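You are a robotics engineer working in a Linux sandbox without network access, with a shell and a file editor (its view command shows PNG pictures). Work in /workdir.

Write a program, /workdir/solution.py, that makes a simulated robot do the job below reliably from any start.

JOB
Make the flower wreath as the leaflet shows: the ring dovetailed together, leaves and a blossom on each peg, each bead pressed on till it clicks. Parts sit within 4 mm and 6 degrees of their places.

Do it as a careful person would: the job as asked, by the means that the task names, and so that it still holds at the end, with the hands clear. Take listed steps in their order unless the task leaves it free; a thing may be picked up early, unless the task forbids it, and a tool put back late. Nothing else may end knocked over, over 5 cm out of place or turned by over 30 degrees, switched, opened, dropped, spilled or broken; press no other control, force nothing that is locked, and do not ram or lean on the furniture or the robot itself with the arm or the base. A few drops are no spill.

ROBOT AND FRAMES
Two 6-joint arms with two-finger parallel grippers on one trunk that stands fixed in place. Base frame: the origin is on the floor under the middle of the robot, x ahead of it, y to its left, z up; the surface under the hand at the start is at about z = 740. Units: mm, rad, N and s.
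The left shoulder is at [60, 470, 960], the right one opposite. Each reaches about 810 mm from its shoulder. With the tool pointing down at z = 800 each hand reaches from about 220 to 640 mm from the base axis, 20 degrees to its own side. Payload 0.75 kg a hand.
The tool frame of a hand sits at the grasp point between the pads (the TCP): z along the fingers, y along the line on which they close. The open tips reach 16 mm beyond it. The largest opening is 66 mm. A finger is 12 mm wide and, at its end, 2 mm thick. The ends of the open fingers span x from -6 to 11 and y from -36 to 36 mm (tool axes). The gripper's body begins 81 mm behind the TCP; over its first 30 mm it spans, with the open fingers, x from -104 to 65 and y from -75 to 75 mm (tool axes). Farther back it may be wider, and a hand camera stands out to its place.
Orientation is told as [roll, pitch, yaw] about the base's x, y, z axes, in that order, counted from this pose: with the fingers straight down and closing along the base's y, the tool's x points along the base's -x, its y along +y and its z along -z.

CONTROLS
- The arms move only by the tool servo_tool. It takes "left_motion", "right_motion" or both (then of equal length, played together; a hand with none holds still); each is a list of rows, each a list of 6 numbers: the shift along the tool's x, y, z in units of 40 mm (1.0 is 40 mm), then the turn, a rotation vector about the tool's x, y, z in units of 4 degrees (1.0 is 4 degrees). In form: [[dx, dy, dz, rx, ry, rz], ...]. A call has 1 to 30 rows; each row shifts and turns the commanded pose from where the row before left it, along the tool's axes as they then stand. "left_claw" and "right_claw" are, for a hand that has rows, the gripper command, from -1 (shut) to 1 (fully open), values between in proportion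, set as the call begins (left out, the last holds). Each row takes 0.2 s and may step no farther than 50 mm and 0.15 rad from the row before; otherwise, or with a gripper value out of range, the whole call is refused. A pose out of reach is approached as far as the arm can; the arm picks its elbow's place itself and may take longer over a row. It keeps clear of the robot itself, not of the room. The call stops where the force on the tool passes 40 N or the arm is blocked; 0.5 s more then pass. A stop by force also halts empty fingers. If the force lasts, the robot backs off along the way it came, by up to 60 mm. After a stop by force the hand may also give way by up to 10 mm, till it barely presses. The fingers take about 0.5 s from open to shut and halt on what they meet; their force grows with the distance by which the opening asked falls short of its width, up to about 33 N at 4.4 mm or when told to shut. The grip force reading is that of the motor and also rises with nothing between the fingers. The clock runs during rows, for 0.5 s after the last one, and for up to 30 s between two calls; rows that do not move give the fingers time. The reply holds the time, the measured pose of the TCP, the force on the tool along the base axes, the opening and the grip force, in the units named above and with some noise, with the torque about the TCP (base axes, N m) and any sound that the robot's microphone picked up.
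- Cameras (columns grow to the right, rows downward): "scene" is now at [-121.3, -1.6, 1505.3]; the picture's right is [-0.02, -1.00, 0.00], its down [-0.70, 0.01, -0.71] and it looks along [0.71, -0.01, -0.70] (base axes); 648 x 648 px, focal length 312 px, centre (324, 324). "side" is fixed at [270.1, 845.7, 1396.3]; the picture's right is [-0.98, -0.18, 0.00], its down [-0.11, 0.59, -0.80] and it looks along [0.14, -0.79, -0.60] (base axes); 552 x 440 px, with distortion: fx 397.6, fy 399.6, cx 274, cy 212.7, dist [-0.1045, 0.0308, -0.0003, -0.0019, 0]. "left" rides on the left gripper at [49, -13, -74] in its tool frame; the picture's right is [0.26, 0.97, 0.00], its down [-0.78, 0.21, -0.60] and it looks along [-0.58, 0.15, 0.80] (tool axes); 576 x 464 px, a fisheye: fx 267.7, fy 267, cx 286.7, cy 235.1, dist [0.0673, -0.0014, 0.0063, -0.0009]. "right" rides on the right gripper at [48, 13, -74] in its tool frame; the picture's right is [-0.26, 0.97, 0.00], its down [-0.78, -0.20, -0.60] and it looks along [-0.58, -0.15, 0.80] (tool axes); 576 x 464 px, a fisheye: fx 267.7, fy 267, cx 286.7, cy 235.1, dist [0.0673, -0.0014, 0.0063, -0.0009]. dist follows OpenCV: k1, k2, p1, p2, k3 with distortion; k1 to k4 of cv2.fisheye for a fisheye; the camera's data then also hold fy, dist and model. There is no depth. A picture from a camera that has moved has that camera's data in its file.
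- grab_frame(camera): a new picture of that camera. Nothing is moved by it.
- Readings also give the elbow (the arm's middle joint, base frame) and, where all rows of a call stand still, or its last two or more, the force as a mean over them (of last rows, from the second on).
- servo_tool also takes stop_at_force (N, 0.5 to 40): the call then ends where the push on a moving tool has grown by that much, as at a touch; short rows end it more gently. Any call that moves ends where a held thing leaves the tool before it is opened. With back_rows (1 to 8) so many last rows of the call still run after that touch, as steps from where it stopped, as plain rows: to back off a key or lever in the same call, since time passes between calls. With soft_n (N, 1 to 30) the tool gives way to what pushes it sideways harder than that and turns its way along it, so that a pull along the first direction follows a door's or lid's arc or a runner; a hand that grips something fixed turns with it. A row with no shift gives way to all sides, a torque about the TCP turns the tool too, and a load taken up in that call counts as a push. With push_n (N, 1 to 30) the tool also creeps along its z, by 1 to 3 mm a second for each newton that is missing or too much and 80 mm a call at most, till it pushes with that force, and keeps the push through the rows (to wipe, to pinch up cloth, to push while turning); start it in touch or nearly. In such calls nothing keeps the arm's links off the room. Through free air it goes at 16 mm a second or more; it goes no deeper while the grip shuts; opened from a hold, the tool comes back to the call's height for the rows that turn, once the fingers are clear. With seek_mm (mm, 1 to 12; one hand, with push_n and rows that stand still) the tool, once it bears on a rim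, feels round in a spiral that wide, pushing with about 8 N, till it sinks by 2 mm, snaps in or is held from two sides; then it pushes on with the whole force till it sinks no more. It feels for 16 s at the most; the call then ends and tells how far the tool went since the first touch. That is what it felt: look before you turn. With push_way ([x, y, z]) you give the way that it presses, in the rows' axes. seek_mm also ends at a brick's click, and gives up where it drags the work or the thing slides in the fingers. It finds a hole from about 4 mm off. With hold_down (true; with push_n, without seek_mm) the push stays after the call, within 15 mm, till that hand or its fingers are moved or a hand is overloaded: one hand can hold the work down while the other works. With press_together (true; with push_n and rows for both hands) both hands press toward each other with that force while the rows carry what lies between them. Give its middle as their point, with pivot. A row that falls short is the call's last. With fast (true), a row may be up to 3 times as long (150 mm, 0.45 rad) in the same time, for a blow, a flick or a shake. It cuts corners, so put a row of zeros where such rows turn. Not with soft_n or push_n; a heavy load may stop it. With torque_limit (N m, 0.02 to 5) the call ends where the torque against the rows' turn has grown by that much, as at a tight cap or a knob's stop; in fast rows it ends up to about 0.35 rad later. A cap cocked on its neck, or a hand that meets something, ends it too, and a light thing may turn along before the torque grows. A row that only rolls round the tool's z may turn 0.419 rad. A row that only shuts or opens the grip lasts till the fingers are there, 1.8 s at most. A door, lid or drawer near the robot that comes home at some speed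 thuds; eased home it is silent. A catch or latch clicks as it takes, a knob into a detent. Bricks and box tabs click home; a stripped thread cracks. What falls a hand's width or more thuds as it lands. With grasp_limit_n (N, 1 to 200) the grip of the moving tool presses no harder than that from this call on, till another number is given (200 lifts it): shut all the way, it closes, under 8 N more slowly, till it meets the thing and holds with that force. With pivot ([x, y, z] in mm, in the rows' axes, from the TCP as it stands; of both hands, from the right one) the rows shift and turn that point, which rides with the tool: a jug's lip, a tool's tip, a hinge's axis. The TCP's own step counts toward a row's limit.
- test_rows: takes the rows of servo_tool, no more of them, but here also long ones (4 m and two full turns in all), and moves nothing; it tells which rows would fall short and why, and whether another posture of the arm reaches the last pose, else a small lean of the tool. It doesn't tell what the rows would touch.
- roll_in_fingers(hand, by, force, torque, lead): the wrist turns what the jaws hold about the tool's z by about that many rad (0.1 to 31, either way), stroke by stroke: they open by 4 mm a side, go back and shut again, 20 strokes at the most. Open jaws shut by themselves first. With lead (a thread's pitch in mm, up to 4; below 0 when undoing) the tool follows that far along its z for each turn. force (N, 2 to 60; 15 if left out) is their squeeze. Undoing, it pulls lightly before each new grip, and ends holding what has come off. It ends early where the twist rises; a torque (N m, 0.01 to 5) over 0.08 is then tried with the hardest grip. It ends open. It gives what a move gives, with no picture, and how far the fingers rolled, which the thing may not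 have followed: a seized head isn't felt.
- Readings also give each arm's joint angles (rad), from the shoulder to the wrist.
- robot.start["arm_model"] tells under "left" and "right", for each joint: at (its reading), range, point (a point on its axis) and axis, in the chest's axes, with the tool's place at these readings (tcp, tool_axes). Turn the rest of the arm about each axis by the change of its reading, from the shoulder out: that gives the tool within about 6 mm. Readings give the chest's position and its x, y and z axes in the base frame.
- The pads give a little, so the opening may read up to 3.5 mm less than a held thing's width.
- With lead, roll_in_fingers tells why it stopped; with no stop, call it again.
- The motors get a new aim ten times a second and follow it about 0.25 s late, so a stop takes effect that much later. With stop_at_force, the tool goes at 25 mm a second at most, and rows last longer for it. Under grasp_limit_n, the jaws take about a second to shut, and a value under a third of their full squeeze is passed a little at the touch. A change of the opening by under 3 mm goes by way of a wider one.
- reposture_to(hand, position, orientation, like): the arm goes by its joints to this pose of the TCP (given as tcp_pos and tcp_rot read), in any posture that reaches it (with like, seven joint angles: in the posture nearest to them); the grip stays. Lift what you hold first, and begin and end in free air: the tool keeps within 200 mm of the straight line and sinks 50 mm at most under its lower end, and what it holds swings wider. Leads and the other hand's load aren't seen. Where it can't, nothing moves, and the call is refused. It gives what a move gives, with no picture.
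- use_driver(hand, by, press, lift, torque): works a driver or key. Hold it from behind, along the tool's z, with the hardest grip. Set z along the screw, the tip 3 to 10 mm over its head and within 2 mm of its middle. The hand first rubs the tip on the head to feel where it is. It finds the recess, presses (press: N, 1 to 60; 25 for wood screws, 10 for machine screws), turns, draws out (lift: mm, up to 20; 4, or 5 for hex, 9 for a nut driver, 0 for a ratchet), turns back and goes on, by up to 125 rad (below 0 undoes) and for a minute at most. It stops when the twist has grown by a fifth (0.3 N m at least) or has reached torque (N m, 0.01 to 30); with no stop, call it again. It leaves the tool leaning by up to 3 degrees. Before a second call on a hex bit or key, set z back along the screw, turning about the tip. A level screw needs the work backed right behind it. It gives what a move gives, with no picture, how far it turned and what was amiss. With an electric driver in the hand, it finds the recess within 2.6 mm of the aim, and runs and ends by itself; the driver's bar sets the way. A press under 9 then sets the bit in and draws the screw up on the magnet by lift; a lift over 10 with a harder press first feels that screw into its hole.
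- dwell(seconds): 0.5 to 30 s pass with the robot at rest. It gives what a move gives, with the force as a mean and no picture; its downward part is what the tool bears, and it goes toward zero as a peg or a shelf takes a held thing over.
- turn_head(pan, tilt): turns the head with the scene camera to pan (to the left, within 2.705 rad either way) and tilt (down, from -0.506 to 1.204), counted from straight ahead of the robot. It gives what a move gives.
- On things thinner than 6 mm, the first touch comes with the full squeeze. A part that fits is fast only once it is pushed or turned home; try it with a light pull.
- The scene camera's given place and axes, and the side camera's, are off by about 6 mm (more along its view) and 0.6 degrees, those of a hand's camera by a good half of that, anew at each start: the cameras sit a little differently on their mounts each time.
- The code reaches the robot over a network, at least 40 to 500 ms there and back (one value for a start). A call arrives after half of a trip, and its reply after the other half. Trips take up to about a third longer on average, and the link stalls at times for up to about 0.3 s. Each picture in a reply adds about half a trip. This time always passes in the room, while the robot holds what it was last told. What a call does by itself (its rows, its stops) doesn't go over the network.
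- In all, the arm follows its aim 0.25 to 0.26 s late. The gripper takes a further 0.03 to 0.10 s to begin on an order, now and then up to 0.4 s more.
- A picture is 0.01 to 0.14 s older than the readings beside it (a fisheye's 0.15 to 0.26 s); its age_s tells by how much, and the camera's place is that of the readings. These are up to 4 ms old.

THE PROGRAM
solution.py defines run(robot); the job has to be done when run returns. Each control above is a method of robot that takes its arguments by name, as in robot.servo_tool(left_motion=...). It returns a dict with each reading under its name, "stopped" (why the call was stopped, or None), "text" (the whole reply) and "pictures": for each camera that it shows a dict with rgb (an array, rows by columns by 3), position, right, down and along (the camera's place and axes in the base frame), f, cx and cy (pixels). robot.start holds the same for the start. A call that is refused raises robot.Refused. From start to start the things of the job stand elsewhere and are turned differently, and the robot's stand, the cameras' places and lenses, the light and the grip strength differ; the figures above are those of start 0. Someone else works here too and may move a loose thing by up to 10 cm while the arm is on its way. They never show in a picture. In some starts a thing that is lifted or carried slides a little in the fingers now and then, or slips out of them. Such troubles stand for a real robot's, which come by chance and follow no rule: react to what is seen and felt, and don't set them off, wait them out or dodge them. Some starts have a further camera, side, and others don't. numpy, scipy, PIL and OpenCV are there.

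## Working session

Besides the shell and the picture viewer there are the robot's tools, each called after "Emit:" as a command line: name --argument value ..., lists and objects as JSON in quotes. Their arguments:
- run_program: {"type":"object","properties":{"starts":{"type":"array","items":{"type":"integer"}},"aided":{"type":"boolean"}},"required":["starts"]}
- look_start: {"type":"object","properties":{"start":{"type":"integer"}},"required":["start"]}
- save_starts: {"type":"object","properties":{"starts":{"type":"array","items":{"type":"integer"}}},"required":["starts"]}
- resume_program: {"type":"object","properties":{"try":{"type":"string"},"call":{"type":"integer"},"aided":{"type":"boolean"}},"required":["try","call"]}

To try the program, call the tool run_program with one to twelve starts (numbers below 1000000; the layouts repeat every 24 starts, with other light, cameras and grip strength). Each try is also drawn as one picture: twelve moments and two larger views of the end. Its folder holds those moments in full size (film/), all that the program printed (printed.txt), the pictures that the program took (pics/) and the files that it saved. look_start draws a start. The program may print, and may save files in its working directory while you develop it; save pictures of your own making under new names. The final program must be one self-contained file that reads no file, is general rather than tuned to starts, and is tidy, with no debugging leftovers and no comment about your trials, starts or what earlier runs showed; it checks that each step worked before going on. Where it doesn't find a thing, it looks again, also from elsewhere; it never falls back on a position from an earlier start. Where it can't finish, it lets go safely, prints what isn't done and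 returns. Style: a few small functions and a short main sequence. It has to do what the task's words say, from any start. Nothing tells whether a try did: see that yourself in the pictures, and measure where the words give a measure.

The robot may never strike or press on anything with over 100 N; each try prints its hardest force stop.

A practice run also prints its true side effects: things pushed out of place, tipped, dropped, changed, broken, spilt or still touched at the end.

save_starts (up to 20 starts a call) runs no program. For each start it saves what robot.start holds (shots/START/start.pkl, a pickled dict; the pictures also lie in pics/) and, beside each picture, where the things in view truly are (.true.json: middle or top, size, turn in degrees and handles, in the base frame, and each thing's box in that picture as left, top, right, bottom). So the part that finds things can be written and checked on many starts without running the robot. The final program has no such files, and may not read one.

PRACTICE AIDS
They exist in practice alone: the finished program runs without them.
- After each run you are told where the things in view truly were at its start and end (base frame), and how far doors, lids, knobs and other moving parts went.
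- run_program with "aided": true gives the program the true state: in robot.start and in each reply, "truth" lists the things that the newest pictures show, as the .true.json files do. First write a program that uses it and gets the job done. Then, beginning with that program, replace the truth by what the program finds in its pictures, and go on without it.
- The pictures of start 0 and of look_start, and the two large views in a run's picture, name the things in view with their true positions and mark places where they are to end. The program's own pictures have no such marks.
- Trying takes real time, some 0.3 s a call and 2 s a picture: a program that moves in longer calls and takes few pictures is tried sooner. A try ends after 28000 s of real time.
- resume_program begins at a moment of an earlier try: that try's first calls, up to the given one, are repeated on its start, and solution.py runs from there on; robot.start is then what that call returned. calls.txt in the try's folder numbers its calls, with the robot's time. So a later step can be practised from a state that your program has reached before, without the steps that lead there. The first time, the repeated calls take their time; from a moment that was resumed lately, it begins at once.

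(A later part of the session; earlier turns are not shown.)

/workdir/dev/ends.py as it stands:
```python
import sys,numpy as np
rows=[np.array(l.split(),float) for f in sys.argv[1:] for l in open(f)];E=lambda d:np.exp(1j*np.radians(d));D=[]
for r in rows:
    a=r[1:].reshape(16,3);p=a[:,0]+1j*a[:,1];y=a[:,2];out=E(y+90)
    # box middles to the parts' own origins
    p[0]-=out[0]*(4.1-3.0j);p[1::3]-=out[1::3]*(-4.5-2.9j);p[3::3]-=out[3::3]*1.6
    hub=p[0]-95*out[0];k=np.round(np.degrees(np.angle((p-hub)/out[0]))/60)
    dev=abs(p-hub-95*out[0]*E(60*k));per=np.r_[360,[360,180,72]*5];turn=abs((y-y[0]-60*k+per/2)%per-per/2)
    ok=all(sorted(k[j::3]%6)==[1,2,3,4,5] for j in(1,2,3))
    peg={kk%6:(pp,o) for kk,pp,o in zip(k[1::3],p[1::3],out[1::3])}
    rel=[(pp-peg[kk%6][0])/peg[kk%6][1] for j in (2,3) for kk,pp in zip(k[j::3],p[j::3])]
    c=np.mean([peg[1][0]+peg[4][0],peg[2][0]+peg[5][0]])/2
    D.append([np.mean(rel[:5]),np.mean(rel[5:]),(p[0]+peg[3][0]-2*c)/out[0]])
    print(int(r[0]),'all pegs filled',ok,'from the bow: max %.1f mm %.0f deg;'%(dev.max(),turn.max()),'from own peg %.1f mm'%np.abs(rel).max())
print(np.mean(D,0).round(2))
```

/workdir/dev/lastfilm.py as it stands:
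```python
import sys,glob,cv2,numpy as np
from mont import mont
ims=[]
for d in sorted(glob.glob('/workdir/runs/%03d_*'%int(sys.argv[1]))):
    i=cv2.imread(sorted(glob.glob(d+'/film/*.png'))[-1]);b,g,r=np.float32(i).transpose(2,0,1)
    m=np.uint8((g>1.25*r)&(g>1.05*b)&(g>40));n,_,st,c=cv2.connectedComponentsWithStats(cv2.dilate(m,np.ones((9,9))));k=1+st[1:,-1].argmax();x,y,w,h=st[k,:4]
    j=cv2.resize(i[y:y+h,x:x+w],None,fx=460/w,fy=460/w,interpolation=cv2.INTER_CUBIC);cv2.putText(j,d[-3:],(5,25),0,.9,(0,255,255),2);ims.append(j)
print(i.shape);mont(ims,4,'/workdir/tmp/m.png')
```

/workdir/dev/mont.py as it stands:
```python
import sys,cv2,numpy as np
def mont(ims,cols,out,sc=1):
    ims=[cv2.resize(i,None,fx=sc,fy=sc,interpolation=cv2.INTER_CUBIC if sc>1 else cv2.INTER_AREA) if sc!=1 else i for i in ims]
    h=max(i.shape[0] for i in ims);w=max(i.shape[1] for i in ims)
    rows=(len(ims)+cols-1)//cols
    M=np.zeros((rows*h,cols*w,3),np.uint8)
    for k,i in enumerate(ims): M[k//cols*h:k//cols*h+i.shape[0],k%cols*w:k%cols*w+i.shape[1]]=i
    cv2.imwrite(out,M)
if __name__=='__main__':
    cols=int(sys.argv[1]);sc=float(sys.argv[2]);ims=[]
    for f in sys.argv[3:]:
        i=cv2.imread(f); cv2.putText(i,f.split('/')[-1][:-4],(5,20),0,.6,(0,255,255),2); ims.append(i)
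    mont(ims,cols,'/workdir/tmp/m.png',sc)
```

View /workdir/tmp/m.png

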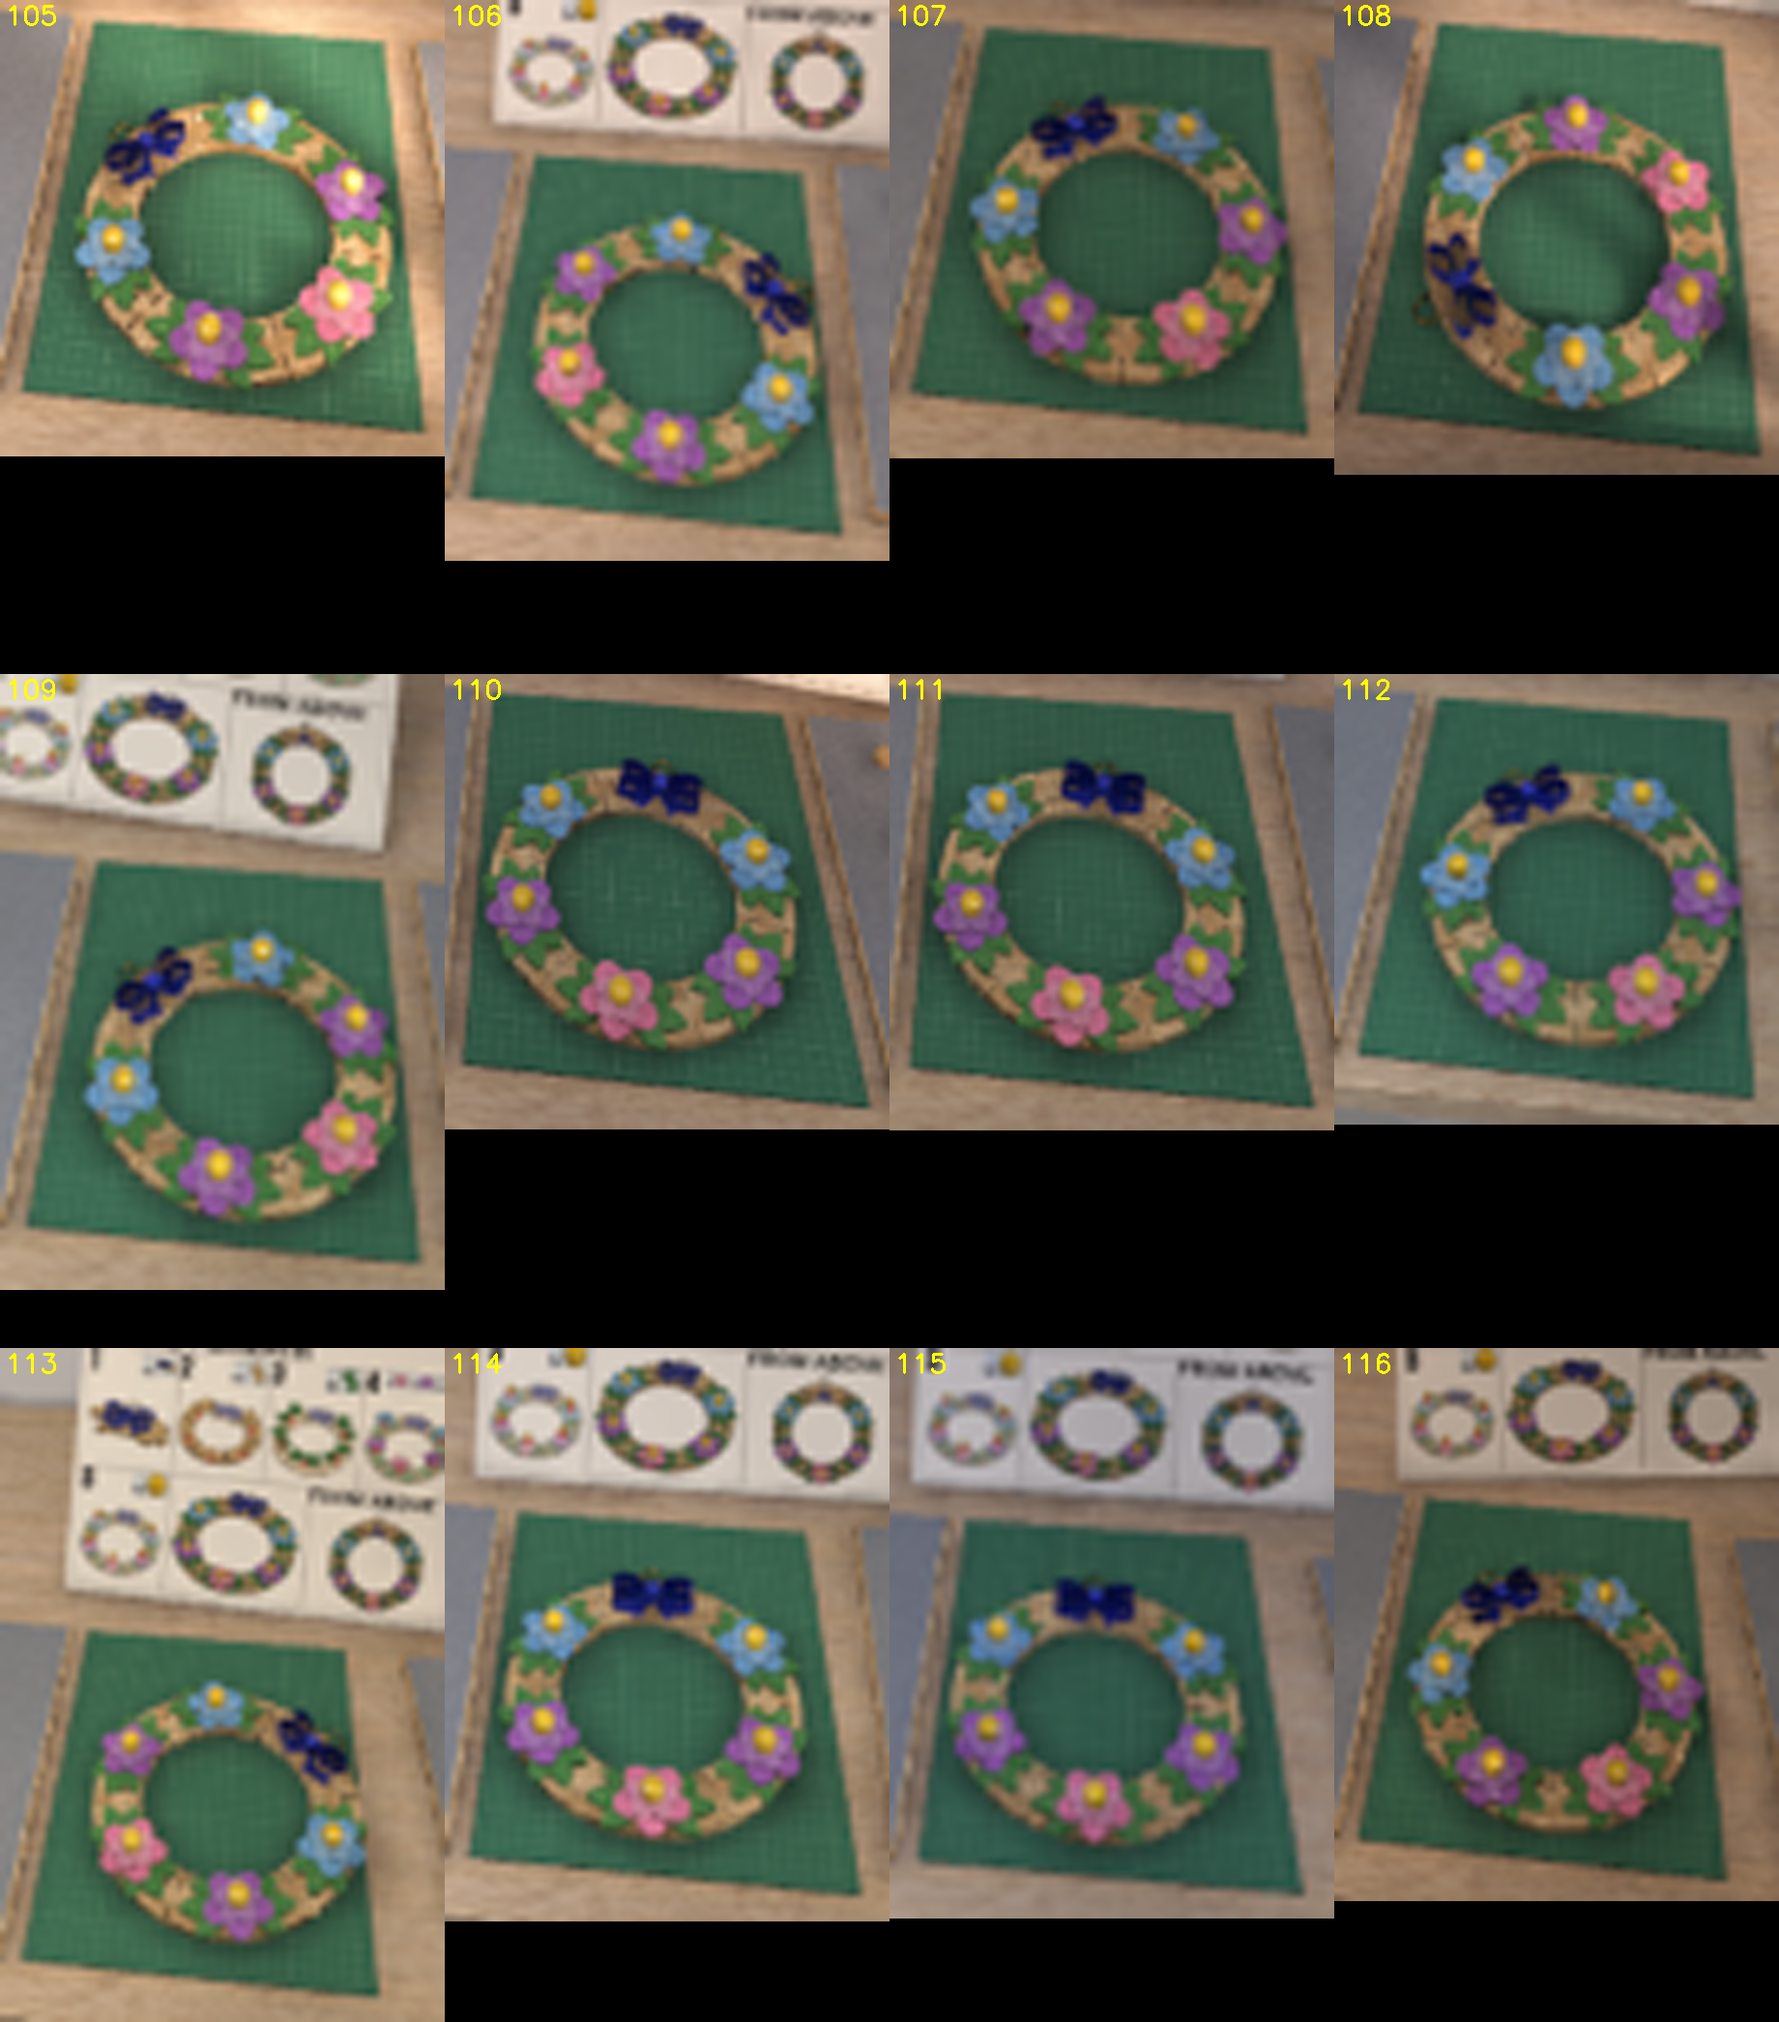

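Emit:
run_program --starts '[117,118,119,120,121,122,123,124,125,126,127,128]'

```text
start 117: the program ran to its end; ended at 1482 s after 763 calls; force stops 0; side effects: none; picture: runs/031_start117/film.png
truly, at the start (base frame, mm): bow segment middle [414.0, -11.0, 756.0], turned 19.0 degrees; ring segment middle [524.0, 171.0, 762.0], turned -129.0 degrees; leaf spray middle [557.0, -174.0, 762.0], turned -91.0 degrees; felt blossom middle [487.0, -368.0, 763.0], turned -68.0 degrees; ring segment middle [489.0, 360.0, 765.0], turned 92.0 degrees; leaf spray middle [477.0, -174.0, 762.0], turned -91.0 degrees; felt blossom middle [543.0, -288.0, 763.0], turned -45.0 degrees; ring segment middle [401.0, 582.0, 755.0], turned 160.0 degrees; leaf spray middle [398.0, -173.0, 762.0], turned -91.0 degrees; felt blossom middle [437.0, -286.0, 763.0], turned -22.0 degrees; ring segment middle [359.0, 248.0, 765.0], turned 0.0 degrees; leaf spray middle [318.0, -172.0, 762.0], turned -91.0 degrees; felt blossom middle [385.0, -366.0, 763.0], turned 1.0 degrees; ring segment middle [357.0, 325.0, 765.0], turned -169.0 degrees; leaf spray middle [350.0, 416.0, 762.0], turned 0.0 degrees; felt blossom middle [330.0, -285.0, 763.0], turned 24.0 degrees
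truly, at the end (base frame, mm): bow segment middle [475.0, 113.0, 756.0], turned -49.0 degrees; ring segment middle [327.0, -8.0, 758.0], turned 131.0 degrees; leaf spray middle [487.0, 18.0, 755.0], turned -109.0 degrees; felt blossom middle [489.0, 17.0, 760.0], turned -109.0 degrees; ring segment middle [313.0, 82.0, 758.0], turned 71.0 degrees; leaf spray middle [415.0, -44.0, 755.0], turned -169.0 degrees; felt blossom middle [416.0, -44.0, 760.0], turned -97.0 degrees; ring segment middle [384.0, 139.0, 758.0], turned 11.0 degrees; leaf spray middle [308.0, 82.0, 755.0], turned 71.0 degrees; felt blossom middle [327.0, -12.0, 760.0], turned -85.0 degrees; ring segment middle [412.0, -40.0, 758.0], turned -170.0 degrees; leaf spray middle [326.0, -13.0, 755.0], turned 130.0 degrees; felt blossom middle [309.0, 80.0, 760.0], turned -146.0 degrees; ring segment middle [482.0, 17.0, 758.0], turned -110.0 degrees; leaf spray middle [380.0, 144.0, 755.0], turned 12.0 degrees; felt blossom middle [382.0, 142.0, 760.0], turned -131.0 degrees
Mishap: the left arm stopped: stopped in row 8 (left hand): the held thing left the tool; the commanded pose is now the measured one.
Mishap: the right arm stopped: stopped in row 23 (right hand): the held thing left the tool; the commanded pose is now the measured one.
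Mishap: the bead does not show where it was.

start 118: the program ran to its end; ended at 1401 s after 838 calls; force stops 0; side effects: none; picture: runs/031_start118/film.png
truly, at the start (base frame, mm): bow segment middle [388.0, -98.0, 756.0], turned -34.0 degrees; ring segment middle [539.0, -78.0, 758.0], turned -123.0 degrees; leaf spray middle [535.0, -312.0, 762.0], turned -90.0 degrees; felt blossom middle [466.0, -505.0, 763.0], turned -67.0 degrees; ring segment middle [630.0, 257.0, 761.0], turned 99.0 degrees; leaf spray middle [455.0, -311.0, 762.0], turned -90.0 degrees; felt blossom middle [521.0, -425.0, 763.0], turned -44.0 degrees; ring segment middle [515.0, 258.0, 765.0], turned 0.0 degrees; leaf spray middle [375.0, -311.0, 762.0], turned -90.0 degrees; felt blossom middle [415.0, -424.0, 763.0], turned -21.0 degrees; ring segment middle [359.0, 98.0, 765.0], turned 0.0 degrees; leaf spray middle [295.0, -310.0, 762.0], turned -90.0 degrees; felt blossom middle [364.0, -504.0, 763.0], turned 2.0 degrees; ring segment middle [359.0, 178.0, 765.0], turned 0.0 degrees; leaf spray middle [350.0, 266.0, 762.0], turned 0.0 degrees; felt blossom middle [309.0, -423.0, 763.0], turned 25.0 degrees
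truly, at the end (base frame, mm): bow segment middle [451.0, -177.0, 756.0], turned -153.0 degrees; ring segment middle [498.0, -95.0, 758.0], turned -93.0 degrees; leaf spray middle [312.0, -86.0, 755.0], turned 87.0 degrees; felt blossom middle [358.0, -167.0, 760.0], turned -67.0 degrees; ring segment middle [316.0, -83.0, 758.0], turned 87.0 degrees; leaf spray middle [363.0, -6.0, 755.0], turned 27.0 degrees; felt blossom middle [457.0, -9.0, 760.0], turned 112.0 degrees; ring segment middle [458.0, -15.0, 758.0], turned -32.0 degrees; leaf spray middle [503.0, -92.0, 755.0], turned 88.0 degrees; felt blossom middle [363.0, -7.0, 760.0], turned 172.0 degrees; ring segment middle [356.0, -163.0, 758.0], turned 149.0 degrees; leaf spray middle [356.0, -169.0, 755.0], turned 149.0 degrees; felt blossom middle [309.0, -86.0, 760.0], turned 86.0 degrees; ring segment middle [368.0, -8.0, 758.0], turned 27.0 degrees; leaf spray middle [459.0, -10.0, 755.0], turned 148.0 degrees; felt blossom middle [505.0, -93.0, 760.0], turned -93.0 degrees
Mishap: the right arm stopped: stopped in row 15 (right hand): the held thing left the tool; the commanded pose is now the measured one.
Mishap: the right arm stopped: stopped in row 11 (right hand): the held thing left the tool; the commanded pose is now the measured one.
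Mishap: the right arm stopped: stopped in row 4 (right hand): the held thing left the tool; the commanded pose is now the measured one.

start 119: the program ran to its end; ended at 1488 s after 839 calls; force stops 0; side effects: none; picture: runs/031_start119/film.png
truly, at the start (base frame, mm): bow segment middle [562.0, -156.0, 756.0], turned -116.0 degrees; ring segment middle [433.0, -43.0, 758.0], turned 58.0 degrees; leaf spray middle [594.0, -305.0, 762.0], turned -87.0 degrees; felt blossom middle [535.0, -502.0, 763.0], turned -64.0 degrees; ring segment middle [427.0, 426.0, 755.0], turned -60.0 degrees; leaf spray middle [514.0, -309.0, 762.0], turned -87.0 degrees; felt blossom middle [586.0, -419.0, 763.0], turned -41.0 degrees; ring segment middle [609.0, 203.0, 765.0], turned 70.0 degrees; leaf spray middle [434.0, -313.0, 762.0], turned -87.0 degrees; felt blossom middle [480.0, -424.0, 763.0], turned -18.0 degrees; ring segment middle [420.0, 149.0, 765.0], turned 141.0 degrees; leaf spray middle [354.0, -316.0, 762.0], turned -87.0 degrees; felt blossom middle [433.0, -506.0, 763.0], turned 5.0 degrees; ring segment middle [607.0, 51.0, 764.0], turned 171.0 degrees; leaf spray middle [400.0, 266.0, 762.0], turned 0.0 degrees; felt blossom middle [374.0, -429.0, 763.0], turned 28.0 degrees
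truly, at the end (base frame, mm): bow segment middle [536.0, -137.0, 756.0], turned -121.0 degrees; ring segment middle [448.0, -174.0, 758.0], turned 180.0 degrees; leaf spray middle [451.0, -178.0, 755.0], turned -1.0 degrees; felt blossom middle [449.0, -177.0, 760.0], turned 35.0 degrees; ring segment middle [456.0, 5.0, 758.0], turned -1.0 degrees; leaf spray middle [368.0, -131.0, 755.0], turned 120.0 degrees; felt blossom middle [456.0, 12.0, 760.0], turned -73.0 degrees; ring segment middle [371.0, -126.0, 758.0], turned 120.0 degrees; leaf spray middle [370.0, -36.0, 755.0], turned 58.0 degrees; felt blossom middle [371.0, -34.0, 760.0], turned -12.0 degrees; ring segment middle [375.0, -36.0, 758.0], turned 58.0 degrees; leaf spray middle [454.0, 10.0, 755.0], turned -1.0 degrees; felt blossom middle [366.0, -132.0, 760.0], turned 120.0 degrees; ring segment middle [532.0, -42.0, 758.0], turned -61.0 degrees; leaf spray middle [535.0, -38.0, 755.0], turned 119.0 degrees; felt blossom middle [537.0, -37.0, 760.0], turned -61.0 degrees
Mishap: the right arm stopped: stopped in row 8 (right hand): the held thing left the tool; the commanded pose is now the measured one.
Mishap: the right arm stopped: stopped in row 7 (right hand): the held thing left the tool; the commanded pose is now the measured one.
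Mishap: the bead does not show where it was.

start 120: the program ran to its end; ended at 1679 s after 904 calls; force stops 0; side effects: none; picture: runs/031_start120/film.png
truly, at the start (base frame, mm): bow segment middle [606.0, -137.0, 756.0], turned -94.0 degrees; ring segment middle [329.0, -119.0, 758.0], turned -81.0 degrees; leaf spray middle [618.0, -307.0, 762.0], turned -90.0 degrees; felt blossom middle [549.0, -501.0, 763.0], turned -67.0 degrees; ring segment middle [393.0, 422.0, 755.0], turned 101.0 degrees; leaf spray middle [538.0, -307.0, 762.0], turned -90.0 degrees; felt blossom middle [604.0, -420.0, 763.0], turned -44.0 degrees; ring segment middle [536.0, 281.0, 765.0], turned -167.0 degrees; leaf spray middle [458.0, -306.0, 762.0], turned -90.0 degrees; felt blossom middle [498.0, -420.0, 763.0], turned -21.0 degrees; ring segment middle [477.0, -111.0, 758.0], turned -59.0 degrees; leaf spray middle [378.0, -306.0, 762.0], turned -90.0 degrees; felt blossom middle [447.0, -499.0, 763.0], turned 2.0 degrees; ring segment middle [392.0, 114.0, 765.0], turned 50.0 degrees; leaf spray middle [400.0, 266.0, 762.0], turned 0.0 degrees; felt blossom middle [392.0, -419.0, 763.0], turned 25.0 degrees
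truly, at the end (base frame, mm): bow segment middle [548.0, -86.0, 756.0], turned -88.0 degrees; ring segment middle [493.0, -164.0, 758.0], turned -150.0 degrees; leaf spray middle [403.0, -168.0, 755.0], turned -29.0 degrees; felt blossom middle [496.0, -166.0, 760.0], turned 66.0 degrees; ring segment middle [357.0, -85.0, 758.0], turned 91.0 degrees; leaf spray middle [498.0, -167.0, 755.0], turned -149.0 degrees; felt blossom middle [399.0, -3.0, 760.0], turned -41.0 degrees; ring segment middle [402.0, -163.0, 758.0], turned 151.0 degrees; leaf spray middle [353.0, -87.0, 755.0], turned -90.0 degrees; felt blossom middle [350.0, -88.0, 760.0], turned 91.0 degrees; ring segment middle [494.0, -8.0, 758.0], turned -29.0 degrees; leaf spray middle [399.0, -4.0, 755.0], turned 31.0 degrees; felt blossom middle [402.0, -166.0, 760.0], turned 7.0 degrees; ring segment middle [403.0, -7.0, 758.0], turned 31.0 degrees; leaf spray middle [494.0, -3.0, 755.0], turned 151.0 degrees; felt blossom middle [494.0, -4.0, 760.0], turned -173.0 degrees
Mishap: the segment does not show where it was.
Mishap: the right arm stopped: stopped in row 4 (right hand): the held thing left the tool; the commanded pose is now the measured one.
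Mishap: the bead lies otherwise than planned.

start 121: the program ran to its end; ended at 1707 s after 1136 calls; force stops 0; side effects: none; picture: runs/031_start121/film.png
truly, at the start (base frame, mm): bow segment middle [478.0, 39.0, 756.0], turned -76.0 degrees; ring segment middle [494.0, 188.0, 763.0], turned 102.0 degrees; leaf spray middle [598.0, -174.0, 762.0], turned -92.0 degrees; felt blossom middle [522.0, -365.0, 763.0], turned -69.0 degrees; ring segment middle [511.0, 553.0, 755.0], turned -177.0 degrees; leaf spray middle [518.0, -171.0, 762.0], turned -92.0 degrees; felt blossom middle [580.0, -287.0, 763.0], turned -46.0 degrees; ring segment middle [400.0, 543.0, 762.0], turned 85.0 degrees; leaf spray middle [439.0, -167.0, 762.0], turned -92.0 degrees; felt blossom middle [474.0, -282.0, 763.0], turned -23.0 degrees; ring segment middle [581.0, 86.0, 758.0], turned -86.0 degrees; leaf spray middle [359.0, -164.0, 762.0], turned -92.0 degrees; felt blossom middle [420.0, -360.0, 763.0], turned 0.0 degrees; ring segment middle [351.0, 197.0, 764.0], turned -96.0 degrees; leaf spray middle [400.0, 416.0, 762.0], turned 0.0 degrees; felt blossom middle [368.0, -278.0, 763.0], turned 23.0 degrees
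truly, at the end (base frame, mm): bow segment middle [533.0, 96.0, 761.0], turned -38.0 degrees; ring segment middle [503.0, -68.0, 758.0], turned -154.0 degrees; leaf spray middle [565.0, 6.0, 756.0], turned -98.0 degrees; felt blossom middle [566.0, 7.0, 761.0], turned -97.0 degrees; ring segment middle [379.0, 23.0, 758.0], turned 83.0 degrees; leaf spray middle [374.0, 21.0, 755.0], turned -99.0 degrees; felt blossom middle [373.0, 22.0, 760.0], turned 84.0 degrees; ring segment middle [414.0, -60.0, 758.0], turned 146.0 degrees; leaf spray middle [413.0, -65.0, 755.0], turned -33.0 degrees; felt blossom middle [413.0, -66.0, 760.0], turned 145.0 degrees; ring segment middle [559.0, 4.0, 758.0], turned -97.0 degrees; leaf spray middle [508.0, -71.0, 755.0], turned 25.0 degrees; felt blossom middle [506.0, -72.0, 760.0], turned 134.0 degrees; ring segment middle [437.0, 92.0, 758.0], turned 21.0 degrees; leaf spray middle [432.0, 95.0, 755.0], turned -159.0 degrees; felt blossom middle [435.0, 95.0, 760.0], turned -122.0 degrees
Mishap: the segment does not go in.
Mishap: the bow does not show where it was.
Mishap: the right arm stopped: stopped in row 4 (right hand): the held thing left the tool; the commanded pose is now the measured one.
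Mishap: the grasp of the purple failed.
Mishap: the purple lies otherwise than planned.
Mishap: the bead lies otherwise than planned.
Not done: the bow at place 0, counted round the ring from the bow.

start 122: the program ran to its end; ended at 1636 s after 925 calls; force stops 0; side effects: none; picture: runs/031_start122/film.png
truly, at the start (base frame, mm): bow segment middle [551.0, 63.0, 756.0], turned -8.0 degrees; ring segment middle [445.0, 146.0, 758.0], turned -91.0 degrees; leaf spray middle [598.0, -116.0, 762.0], turned -92.0 degrees; felt blossom middle [522.0, -307.0, 763.0], turned -69.0 degrees; ring segment middle [426.0, 251.0, 764.0], turned -5.0 degrees; leaf spray middle [518.0, -113.0, 762.0], turned -92.0 degrees; felt blossom middle [580.0, -229.0, 763.0], turned -46.0 degrees; ring segment middle [581.0, 178.0, 758.0], turned -174.0 degrees; leaf spray middle [438.0, -110.0, 762.0], turned -92.0 degrees; felt blossom middle [474.0, -224.0, 763.0], turned -23.0 degrees; ring segment middle [334.0, 74.0, 758.0], turned -90.0 degrees; leaf spray middle [358.0, -106.0, 762.0], turned -92.0 degrees; felt blossom middle [420.0, -302.0, 763.0], turned 0.0 degrees; ring segment middle [471.0, 610.0, 755.0], turned -168.0 degrees; leaf spray middle [400.0, 466.0, 762.0], turned 0.0 degrees; felt blossom middle [368.0, -220.0, 763.0], turned 23.0 degrees
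truly, at the end (base frame, mm): bow segment middle [550.0, 97.0, 756.0], turned -88.0 degrees; ring segment middle [495.0, 176.0, 758.0], turned -29.0 degrees; leaf spray middle [502.0, 15.0, 755.0], turned -146.0 degrees; felt blossom middle [501.0, 14.0, 760.0], turned 141.0 degrees; ring segment middle [360.0, 96.0, 758.0], turned 92.0 degrees; leaf spray middle [355.0, 94.0, 755.0], turned -86.0 degrees; felt blossom middle [398.0, 178.0, 760.0], turned 104.0 degrees; ring segment middle [406.0, 17.0, 758.0], turned 151.0 degrees; leaf spray middle [401.0, 179.0, 755.0], turned 32.0 degrees; felt blossom middle [356.0, 96.0, 760.0], turned -51.0 degrees; ring segment middle [497.0, 18.0, 758.0], turned -148.0 degrees; leaf spray middle [406.0, 11.0, 755.0], turned -30.0 degrees; felt blossom middle [407.0, 10.0, 760.0], turned -138.0 degrees; ring segment middle [405.0, 176.0, 758.0], turned 32.0 degrees; leaf spray middle [495.0, 182.0, 755.0], turned -28.0 degrees; felt blossom middle [496.0, 184.0, 760.0], turned -28.0 degrees
Mishap: the right arm stopped: stopped in row 18 (right hand): the held thing left the tool; the commanded pose is now the measured one.
Mishap: the right arm stopped: stopped in row 2 (right hand): the held thing left the tool; the commanded pose is now the measured one.
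Mishap: the bead does not show where it was.
Mishap: the bead does not show where it was.
Mishap: the bead lies otherwise than planned.
Mishap: the bead lies otherwise than planned.

start 123: the program ran to its end; ended at 1343 s after 707 calls; force stops 0; side effects: none; picture: runs/031_start123/film.png
truly, at the start (base frame, mm): bow segment middle [457.0, -40.0, 756.0], turned -3.0 degrees; ring segment middle [565.0, 16.0, 758.0], turned -93.0 degrees; leaf spray middle [583.0, -235.0, 762.0], turned -90.0 degrees; felt blossom middle [517.0, -430.0, 763.0], turned -67.0 degrees; ring segment middle [595.0, 174.0, 765.0], turned -22.0 degrees; leaf spray middle [503.0, -235.0, 762.0], turned -90.0 degrees; felt blossom middle [571.0, -349.0, 763.0], turned -44.0 degrees; ring segment middle [634.0, 480.0, 761.0], turned 7.0 degrees; leaf spray middle [424.0, -236.0, 762.0], turned -90.0 degrees; felt blossom middle [465.0, -349.0, 763.0], turned -21.0 degrees; ring segment middle [427.0, 176.0, 765.0], turned -143.0 degrees; leaf spray middle [344.0, -237.0, 762.0], turned -90.0 degrees; felt blossom middle [415.0, -429.0, 763.0], turned 2.0 degrees; ring segment middle [409.0, 278.0, 765.0], turned 0.0 degrees; leaf spray middle [400.0, 366.0, 762.0], turned 0.0 degrees; felt blossom middle [358.0, -350.0, 763.0], turned 25.0 degrees
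truly, at the end (base frame, mm): bow segment middle [513.0, 85.0, 756.0], turned -38.0 degrees; ring segment middle [361.0, 22.0, 758.0], turned 82.0 degrees; leaf spray middle [543.0, -4.0, 755.0], turned -99.0 degrees; felt blossom middle [542.0, -6.0, 760.0], turned 118.0 degrees; ring segment middle [538.0, -7.0, 758.0], turned -99.0 degrees; leaf spray middle [391.0, -67.0, 755.0], turned 143.0 degrees; felt blossom middle [354.0, 21.0, 760.0], turned 82.0 degrees; ring segment middle [419.0, 92.0, 758.0], turned 23.0 degrees; leaf spray middle [356.0, 20.0, 755.0], turned 83.0 degrees; felt blossom middle [393.0, -67.0, 760.0], turned -73.0 degrees; ring segment middle [392.0, -62.0, 758.0], turned 142.0 degrees; leaf spray middle [485.0, -79.0, 755.0], turned 23.0 degrees; felt blossom middle [485.0, -81.0, 760.0], turned -158.0 degrees; ring segment middle [480.0, -76.0, 758.0], turned -158.0 degrees; leaf spray middle [414.0, 95.0, 755.0], turned -157.0 degrees; felt blossom middle [415.0, 94.0, 760.0], turned -121.0 degrees

start 124: the program ran to its end; ended at 1410 s after 767 calls; force stops 0; side effects: none; picture: runs/031_start124/film.png
truly, at the start (base frame, mm): bow segment middle [559.0, -52.0, 756.0], turned -106.0 degrees; ring segment middle [418.0, -113.0, 758.0], turned -37.0 degrees; leaf spray middle [553.0, -258.0, 762.0], turned -90.0 degrees; felt blossom middle [486.0, -453.0, 763.0], turned -67.0 degrees; ring segment middle [515.0, 228.0, 765.0], turned 0.0 degrees; leaf spray middle [473.0, -259.0, 762.0], turned -90.0 degrees; felt blossom middle [540.0, -372.0, 763.0], turned -44.0 degrees; ring segment middle [633.0, 322.0, 762.0], turned -157.0 degrees; leaf spray middle [393.0, -259.0, 762.0], turned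 -90.0 degrees; felt blossom middle [434.0, -372.0, 763.0], turned -21.0 degrees; ring segment middle [339.0, 482.0, 755.0], turned -107.0 degrees; leaf spray middle [313.0, -260.0, 762.0], turned -90.0 degrees; felt blossom middle [384.0, -453.0, 763.0], turned 2.0 degrees; ring segment middle [421.0, 44.0, 758.0], turned 92.0 degrees; leaf spray middle [350.0, 316.0, 762.0], turned 0.0 degrees; felt blossom middle [328.0, -373.0, 763.0], turned 25.0 degrees
truly, at the end (base frame, mm): bow segment middle [495.0, -36.0, 756.0], turned -91.0 degrees; ring segment middle [438.0, -112.0, 758.0], turned -151.0 degrees; leaf spray middle [442.0, -115.0, 755.0], turned 29.0 degrees; felt blossom middle [443.0, -115.0, 760.0], turned -79.0 degrees; ring segment middle [444.0, 44.0, 758.0], turned -31.0 degrees; leaf spray middle [301.0, -33.0, 755.0], turned -91.0 degrees; felt blossom middle [350.0, 49.0, 760.0], turned -115.0 degrees; ring segment middle [305.0, -30.0, 758.0], turned 89.0 degrees; leaf spray middle [349.0, 49.0, 755.0], turned 29.0 degrees; felt blossom middle [302.0, -33.0, 760.0], turned -127.0 degrees; ring segment middle [354.0, 47.0, 758.0], turned 30.0 degrees; leaf spray middle [347.0, -114.0, 755.0], turned 150.0 degrees; felt blossom middle [348.0, -114.0, 760.0], turned -65.0 degrees; ring segment middle [348.0, -109.0, 758.0], turned 150.0 degrees; leaf spray middle [445.0, 49.0, 755.0], turned 149.0 degrees; felt blossom middle [445.0, 47.0, 760.0], turned -175.0 degrees
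Mishap: the right arm stopped: stopped in row 4 (right hand): the held thing left the tool; the commanded pose is now the measured one.

start 125: the program ran to its end; ended at 1430 s after 800 calls; force stops 0; side effects: none; picture: runs/031_start125/film.png
truly, at the start (base frame, mm): bow segment middle [527.0, 49.0, 756.0], turned 26.0 degrees; ring segment middle [551.0, 256.0, 765.0], turned -89.0 degrees; leaf spray middle [593.0, -181.0, 762.0], turned -86.0 degrees; felt blossom middle [537.0, -380.0, 763.0], turned -63.0 degrees; ring segment middle [552.0, 561.0, 755.0], turned -172.0 degrees; leaf spray middle [513.0, -186.0, 762.0], turned -86.0 degrees; felt blossom middle [587.0, -296.0, 763.0], turned -40.0 degrees; ring segment middle [559.0, 382.0, 765.0], turned -179.0 degrees; leaf spray middle [434.0, -191.0, 762.0], turned -86.0 degrees; felt blossom middle [481.0, -302.0, 763.0], turned -17.0 degrees; ring segment middle [418.0, 195.0, 763.0], turned 9.0 degrees; leaf spray middle [354.0, -196.0, 762.0], turned -86.0 degrees; felt blossom middle [436.0, -385.0, 763.0], turned 6.0 degrees; ring segment middle [690.0, 380.0, 755.0], turned 115.0 degrees; leaf spray middle [400.0, 416.0, 762.0], turned 0.0 degrees; felt blossom middle [375.0, -309.0, 763.0], turned 29.0 degrees
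truly, at the end (base frame, mm): bow segment middle [528.0, 112.0, 756.0], turned -52.0 degrees; ring segment middle [531.0, 16.0, 758.0], turned -111.0 degrees; leaf spray middle [537.0, 17.0, 755.0], turned -111.0 degrees; felt blossom middle [538.0, 16.0, 760.0], turned -111.0 degrees; ring segment middle [366.0, 87.0, 758.0], turned 69.0 degrees; leaf spray middle [361.0, 86.0, 755.0], turned -112.0 degrees; felt blossom middle [359.0, 86.0, 760.0], turned 69.0 degrees; ring segment middle [377.0, -2.0, 758.0], turned 128.0 degrees; leaf spray middle [375.0, -8.0, 755.0], turned 128.0 degrees; felt blossom middle [375.0, -8.0, 760.0], turned -160.0 degrees; ring segment middle [438.0, 141.0, 758.0], turned 8.0 degrees; leaf spray middle [463.0, -42.0, 755.0], turned 8.0 degrees; felt blossom middle [464.0, -44.0, 760.0], turned -171.0 degrees; ring segment middle [460.0, -38.0, 758.0], turned -171.0 degrees; leaf spray middle [435.0, 146.0, 755.0], turned -169.0 degrees; felt blossom middle [433.0, 146.0, 760.0], turned 82.0 degrees

start 126: the program ran to its end; ended at 1576 s after 914 calls; force stops 0; side effects: none; picture: runs/031_start126/film.png
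truly, at the start (base frame, mm): bow segment middle [365.0, 23.0, 756.0], turned -16.0 degrees; ring segment middle [495.0, 176.0, 758.0], turned 176.0 degrees; leaf spray middle [583.0, -112.0, 762.0], turned -90.0 degrees; felt blossom middle [515.0, -306.0, 763.0], turned -67.0 degrees; ring segment middle [585.0, 436.0, 765.0], turned -34.0 degrees; leaf spray middle [503.0, -112.0, 762.0], turned -90.0 degrees; felt blossom middle [570.0, -225.0, 763.0], turned -44.0 degrees; ring segment middle [455.0, 308.0, 765.0], turned -99.0 degrees; leaf spray middle [423.0, -112.0, 762.0], turned -90.0 degrees; felt blossom middle [464.0, -225.0, 763.0], turned -21.0 degrees; ring segment middle [357.0, 223.0, 762.0], turned -69.0 degrees; leaf spray middle [343.0, -112.0, 762.0], turned -90.0 degrees; felt blossom middle [413.0, -305.0, 763.0], turned 2.0 degrees; ring segment middle [611.0, 630.0, 755.0], turned 48.0 degrees; leaf spray middle [400.0, 466.0, 762.0], turned 0.0 degrees; felt blossom middle [357.0, -225.0, 763.0], turned 25.0 degrees
truly, at the end (base frame, mm): bow segment middle [552.0, 102.0, 756.0], turned -89.0 degrees; ring segment middle [360.0, 103.0, 758.0], turned 90.0 degrees; leaf spray middle [501.0, 21.0, 755.0], turned -147.0 degrees; felt blossom middle [503.0, 22.0, 760.0], turned -78.0 degrees; ring segment middle [407.0, 181.0, 758.0], turned 31.0 degrees; leaf spray middle [355.0, 100.0, 755.0], turned -90.0 degrees; felt blossom middle [403.0, 183.0, 760.0], turned -114.0 degrees; ring segment middle [499.0, 180.0, 758.0], turned -28.0 degrees; leaf spray middle [402.0, 184.0, 755.0], turned -150.0 degrees; felt blossom middle [356.0, 102.0, 760.0], turned -53.0 degrees; ring segment middle [405.0, 25.0, 758.0], turned 152.0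 degrees; leaf spray middle [404.0, 19.0, 755.0], turned -27.0 degrees; felt blossom middle [405.0, 18.0, 760.0], turned -136.0 degrees; ring segment middle [496.0, 24.0, 758.0], turned -150.0 degrees; leaf spray middle [499.0, 186.0, 755.0], turned -27.0 degrees; felt blossom middle [501.0, 186.0, 760.0], turned -99.0 degrees
Mishap: the right arm stopped: stopped in row 13 (right hand): the held thing left the tool; the commanded pose is now the measured one.
Mishap: the right arm stopped: stopped in row 9 (right hand): the held thing left the tool; the commanded pose is now the measured one.
Mishap: the right arm stopped: stopped in row 30 (right hand): the held thing left the tool; the commanded pose is now the measured one.
Mishap: the right arm stopped: stopped in row 7 (right hand): the held thing left the tool; the commanded pose is now the measured one.

start 127: the program ran to its end; ended at 1433 s after 808 calls; force stops 0; side effects: none; picture: runs/031_start127/film.png
truly, at the start (base frame, mm): bow segment middle [503.0, -95.0, 756.0], turned 162.0 degrees; ring segment middle [687.0, 279.0, 755.0], turned 83.0 degrees; leaf spray middle [617.0, -315.0, 762.0], turned -91.0 degrees; felt blossom middle [547.0, -508.0, 763.0], turned -68.0 degrees; ring segment middle [561.0, 100.0, 765.0], turned -66.0 degrees; leaf spray middle [537.0, -314.0, 762.0], turned -91.0 degrees; felt blossom middle [602.0, -428.0, 763.0], turned -45.0 degrees; ring segment middle [556.0, 214.0, 765.0], turned -172.0 degrees; leaf spray middle [457.0, -313.0, 762.0], turned -91.0 degrees; felt blossom middle [496.0, -426.0, 763.0], turned -22.0 degrees; ring segment middle [368.0, -21.0, 758.0], turned -93.0 degrees; leaf spray middle [377.0, -312.0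, 762.0], turned -91.0 degrees; felt blossom middle [445.0, -506.0, 763.0], turned 1.0 degrees; ring segment middle [357.0, 124.0, 765.0], turned 95.0 degrees; leaf spray middle [400.0, 266.0, 762.0], turned 0.0 degrees; felt blossom middle [390.0, -425.0, 763.0], turned 24.0 degrees
truly, at the end (base frame, mm): bow segment middle [540.0, -137.0, 756.0], turned -120.0 degrees; ring segment middle [534.0, -43.0, 758.0], turned -59.0 degrees; leaf spray middle [456.0, -180.0, 755.0], turned 1.0 degrees; felt blossom middle [455.0, -179.0, 760.0], turned 37.0 degrees; ring segment middle [457.0, 3.0, 758.0], turned 1.0 degrees; leaf spray middle [371.0, -133.0, 755.0], turned 122.0 degrees; felt blossom middle [455.0, 10.0, 760.0], turned 1.0 degrees; ring segment middle [377.0, -40.0, 758.0], turned 59.0 degrees; leaf spray middle [371.0, -39.0, 755.0], turned -120.0 degrees; felt blossom middle [369.0, -39.0, 760.0], turned 59.0 degrees; ring segment middle [453.0, -175.0, 758.0], turned -179.0 degrees; leaf spray middle [454.0, 7.0, 755.0], turned 1.0 degrees; felt blossom middle [370.0, -134.0, 760.0], turned 121.0 degrees; ring segment middle [374.0, -129.0, 758.0], turned 121.0 degrees; leaf spray middle [536.0, -38.0, 755.0], turned 119.0 degrees; felt blossom middle [538.0, -37.0, 760.0], turned -60.0 degrees
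Mishap: the left arm stopped: stopped in row 11 (left hand): the held thing left the tool; the commanded pose is now the measured one.

start 128: the program ran to its end; ended at 1441 s after 830 calls; force stops 0; side effects: none; picture: runs/031_start128/film.png
truly, at the start (base frame, mm): bow segment middle [432.0, -103.0, 756.0], turned -118.0 degrees; ring segment middle [575.0, 87.0, 762.0], turned -172.0 degrees; leaf spray middle [645.0, -277.0, 762.0], turned -86.0 degrees; felt blossom middle [592.0, -475.0, 763.0], turned -63.0 degrees; ring segment middle [448.0, 12.0, 758.0], turned -5.0 degrees; leaf spray middle [565.0, -283.0, 762.0], turned -86.0 degrees; felt blossom middle [640.0, -391.0, 763.0], turned -40.0 degrees; ring segment middle [737.0, 315.0, 762.0], turned -176.0 degrees; leaf spray middle [486.0, -289.0, 762.0], turned -86.0 degrees; felt blossom middle [535.0, -399.0, 763.0], turned -17.0 degrees; ring segment middle [405.0, 131.0, 765.0], turned 6.0 degrees; leaf spray middle [406.0, -295.0, 762.0], turned -86.0 degrees; felt blossom middle [490.0, -482.0, 763.0], turned 6.0 degrees; ring segment middle [614.0, 219.0, 765.0], turned -150.0 degrees; leaf spray middle [450.0, 316.0, 762.0], turned 0.0 degrees; felt blossom middle [429.0, -407.0, 763.0], turned 29.0 degrees
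truly, at the end (base frame, mm): bow segment middle [512.0, -132.0, 756.0], turned -171.0 degrees; ring segment middle [427.0, -88.0, 758.0], turned 128.0 degrees; leaf spray middle [574.0, 25.0, 755.0], turned 129.0 degrees; felt blossom middle [424.0, -94.0, 760.0], turned 129.0 degrees; ring segment middle [573.0, 20.0, 758.0], turned -51.0 degrees; leaf spray middle [412.0, 2.0, 755.0], turned -112.0 degrees; felt blossom middle [576.0, 27.0, 760.0], turned -52.0 degrees; ring segment middle [583.0, -69.0, 758.0], turned -112.0 degrees; leaf spray middle [426.0, -93.0, 755.0], turned 129.0 degrees; felt blossom middle [487.0, 61.0, 760.0], turned -64.0 degrees; ring segment middle [489.0, 56.0, 758.0], turned 8.0 degrees; leaf spray middle [588.0, -68.0, 755.0], turned 68.0 degrees; felt blossom middle [411.0, 0.0, 760.0], turned -147.0 degrees; ring segment middle [417.0, 2.0, 758.0], turned 69.0 degrees; leaf spray middle [486.0, 60.0, 755.0], turned -172.0 degrees; felt blossom middle [590.0, -69.0, 760.0], turned -111.0 degrees
```

```bash
cd /workdir; cat > dev/ends31.txt <<'EOF'
117 475 113 -49  327 -8 131 487 18 -109 489 17 -109  313 82 71 415 -44 -169 416 -44 -97  384 139 11 308 82 71 327 -12 -85  412 -40 -170 326 -13 130 309 80 -146  482 17 -110 380 144 12 382 142 -131
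118 451 -177 -153  498 -95 -93 312 -86 87 358 -167 -67  316 -83 87 363 -6 27 457 -9 112  458 -15 -32 503 -92 88 363 -7 172  356 -163 149 356 -169 149 309 -86 86  368 -8 27 459 -10 148 505 -93 -93
119 536 -137 -121  448 -174 180 451 -178 -1 449 -177 35  456 5 -1 368 -131 120 456 12 -73  371 -126 120 370 -36 58 371 -34 -12  375 -36 58 454 10 -1 366 -132 120  532 -42 -61 535 -38 119 537 -37 -61
120 548 -86 -88  493 -164 -150 403 -168 -29 496 -166 66  357 -85 91 498 -167 -149 399 -3 -41  402 -163 151 353 -87 -90 350 -88 91  494 -8 -29 399 -4 31 402 -166 7  403 -7 31 494 -3 151 494 -4 -173
121 533 96 -38  503 -68 -154 565 6 -98 566 7 -97  379 23 83 374 21 -99 373 22 84  414 -60 146 413 -65 -33 413 -66 145  559 4 -97 508 -71 25 506 -72 134  437 92 21 432 95 -159 435 95 -122
122 550 97 -88  495 176 -29 502 15 -146 501 14 141  360 96 92 355 94 -86 398 178 104  406 17 151 401 179 32 356 96 -51  497 18 -148 406 11 -30 407 10 -138  405 176 32 495 182 -28 496 184 -28
123 513 85 -38  361 22 82 543 -4 -99 542 -6 118  538 -7 -99 391 -67 143 354 21 82  419 92 23 356 20 83 393 -67 -73  392 -62 142 485 -79 23 485 -81 -158  480 -76 -158 414 95 -157 415 94 -121
124 495 -36 -91  438 -112 -151 442 -115 29 443 -115 -79  444 44 -31 301 -33 -91 350 49 -115  305 -30 89 349 49 29 302 -33 -127  354 47 30 347 -114 150 348 -114 -65  348 -109 150 445 49 149 445 47 -175
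125 528 112 -52  531 16 -111 537 17 -111 538 16 -111  366 87 69 361 86 -112 359 86 69  377 -2 128 375 -8 128 375 -8 -160  438 141 8 463 -42 8 464 -44 -171  460 -38 -171 435 146 -169 433 146 82
126 552 102 -89  360 103 90 501 21 -147 503 22 -78  407 181 31 355 100 -90 403 183 -114  499 180 -28 402 184 -150 356 102 -53  405 25 152 404 19 -27 405 18 -136  496 24 -150 499 186 -27 501 186 -99
127 540 -137 -120  534 -43 -59 456 -180 1 455 -179 37  457 3 1 371 -133 122 455 10 1  377 -40 59 371 -39 -120 369 -39 59  453 -175 -179 454 7 1 370 -134 121  374 -129 121 536 -38 119 538 -37 -60
128 512 -132 -171  427 -88 128 574 25 129 424 -94 129  573 20 -51 412 2 -112 576 27 -52  583 -69 -112 426 -93 129 487 61 -64  489 56 8 588 -68 68 411 0 -147  417 2 69 486 60 -172 590 -69 -111
EOF
python3 dev/ends.py dev/ends31.txt; python3 dev/lastfilm.py 31; python3 -c "
import cv2;i=cv2.imread('tmp/m.png');cv2.imwrite('tmp/m.png',cv2.resize(i,None,fx=.6,fy=.6,interpolation=cv2.INTER_AREA))"
```

```text
117 all pegs filled True from the bow: max 2.1 mm 2 deg; from own peg 1.3 mm
118 all pegs filled True from the bow: max 4.9 mm 2 deg; from own peg 1.4 mm
119 all pegs filled True from the bow: max 2.8 mm 1 deg; from own peg 2.4 mm
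120 all pegs filled True from the bow: max 3.4 mm 2 deg; from own peg 1.1 mm
121 all pegs filled True from the bow: max 13.0 mm 5 deg; from own peg 1.2 mm
122 all pegs filled True from the bow: max 2.2 mm 2 deg; from own peg 2.2 mm
123 all pegs filled True from the bow: max 2.3 mm 1 deg; from own peg 1.2 mm
124 all pegs filled True from the bow: max 3.4 mm 2 deg; from own peg 1.7 mm
125 all pegs filled True from the bow: max 3.6 mm 3 deg; from own peg 1.1 mm
126 all pegs filled True from the bow: max 3.3 mm 2 deg; from own peg 1.6 mm
127 all pegs filled True from the bow: max 3.9 mm 2 deg; from own peg 1.4 mm
128 all pegs filled True from the bow: max 2.0 mm 1 deg; from own peg 1.7 mm
[0.2 -0.23j 0.42-0.34j 0.63+0.09j]
(400, 640, 3)
```

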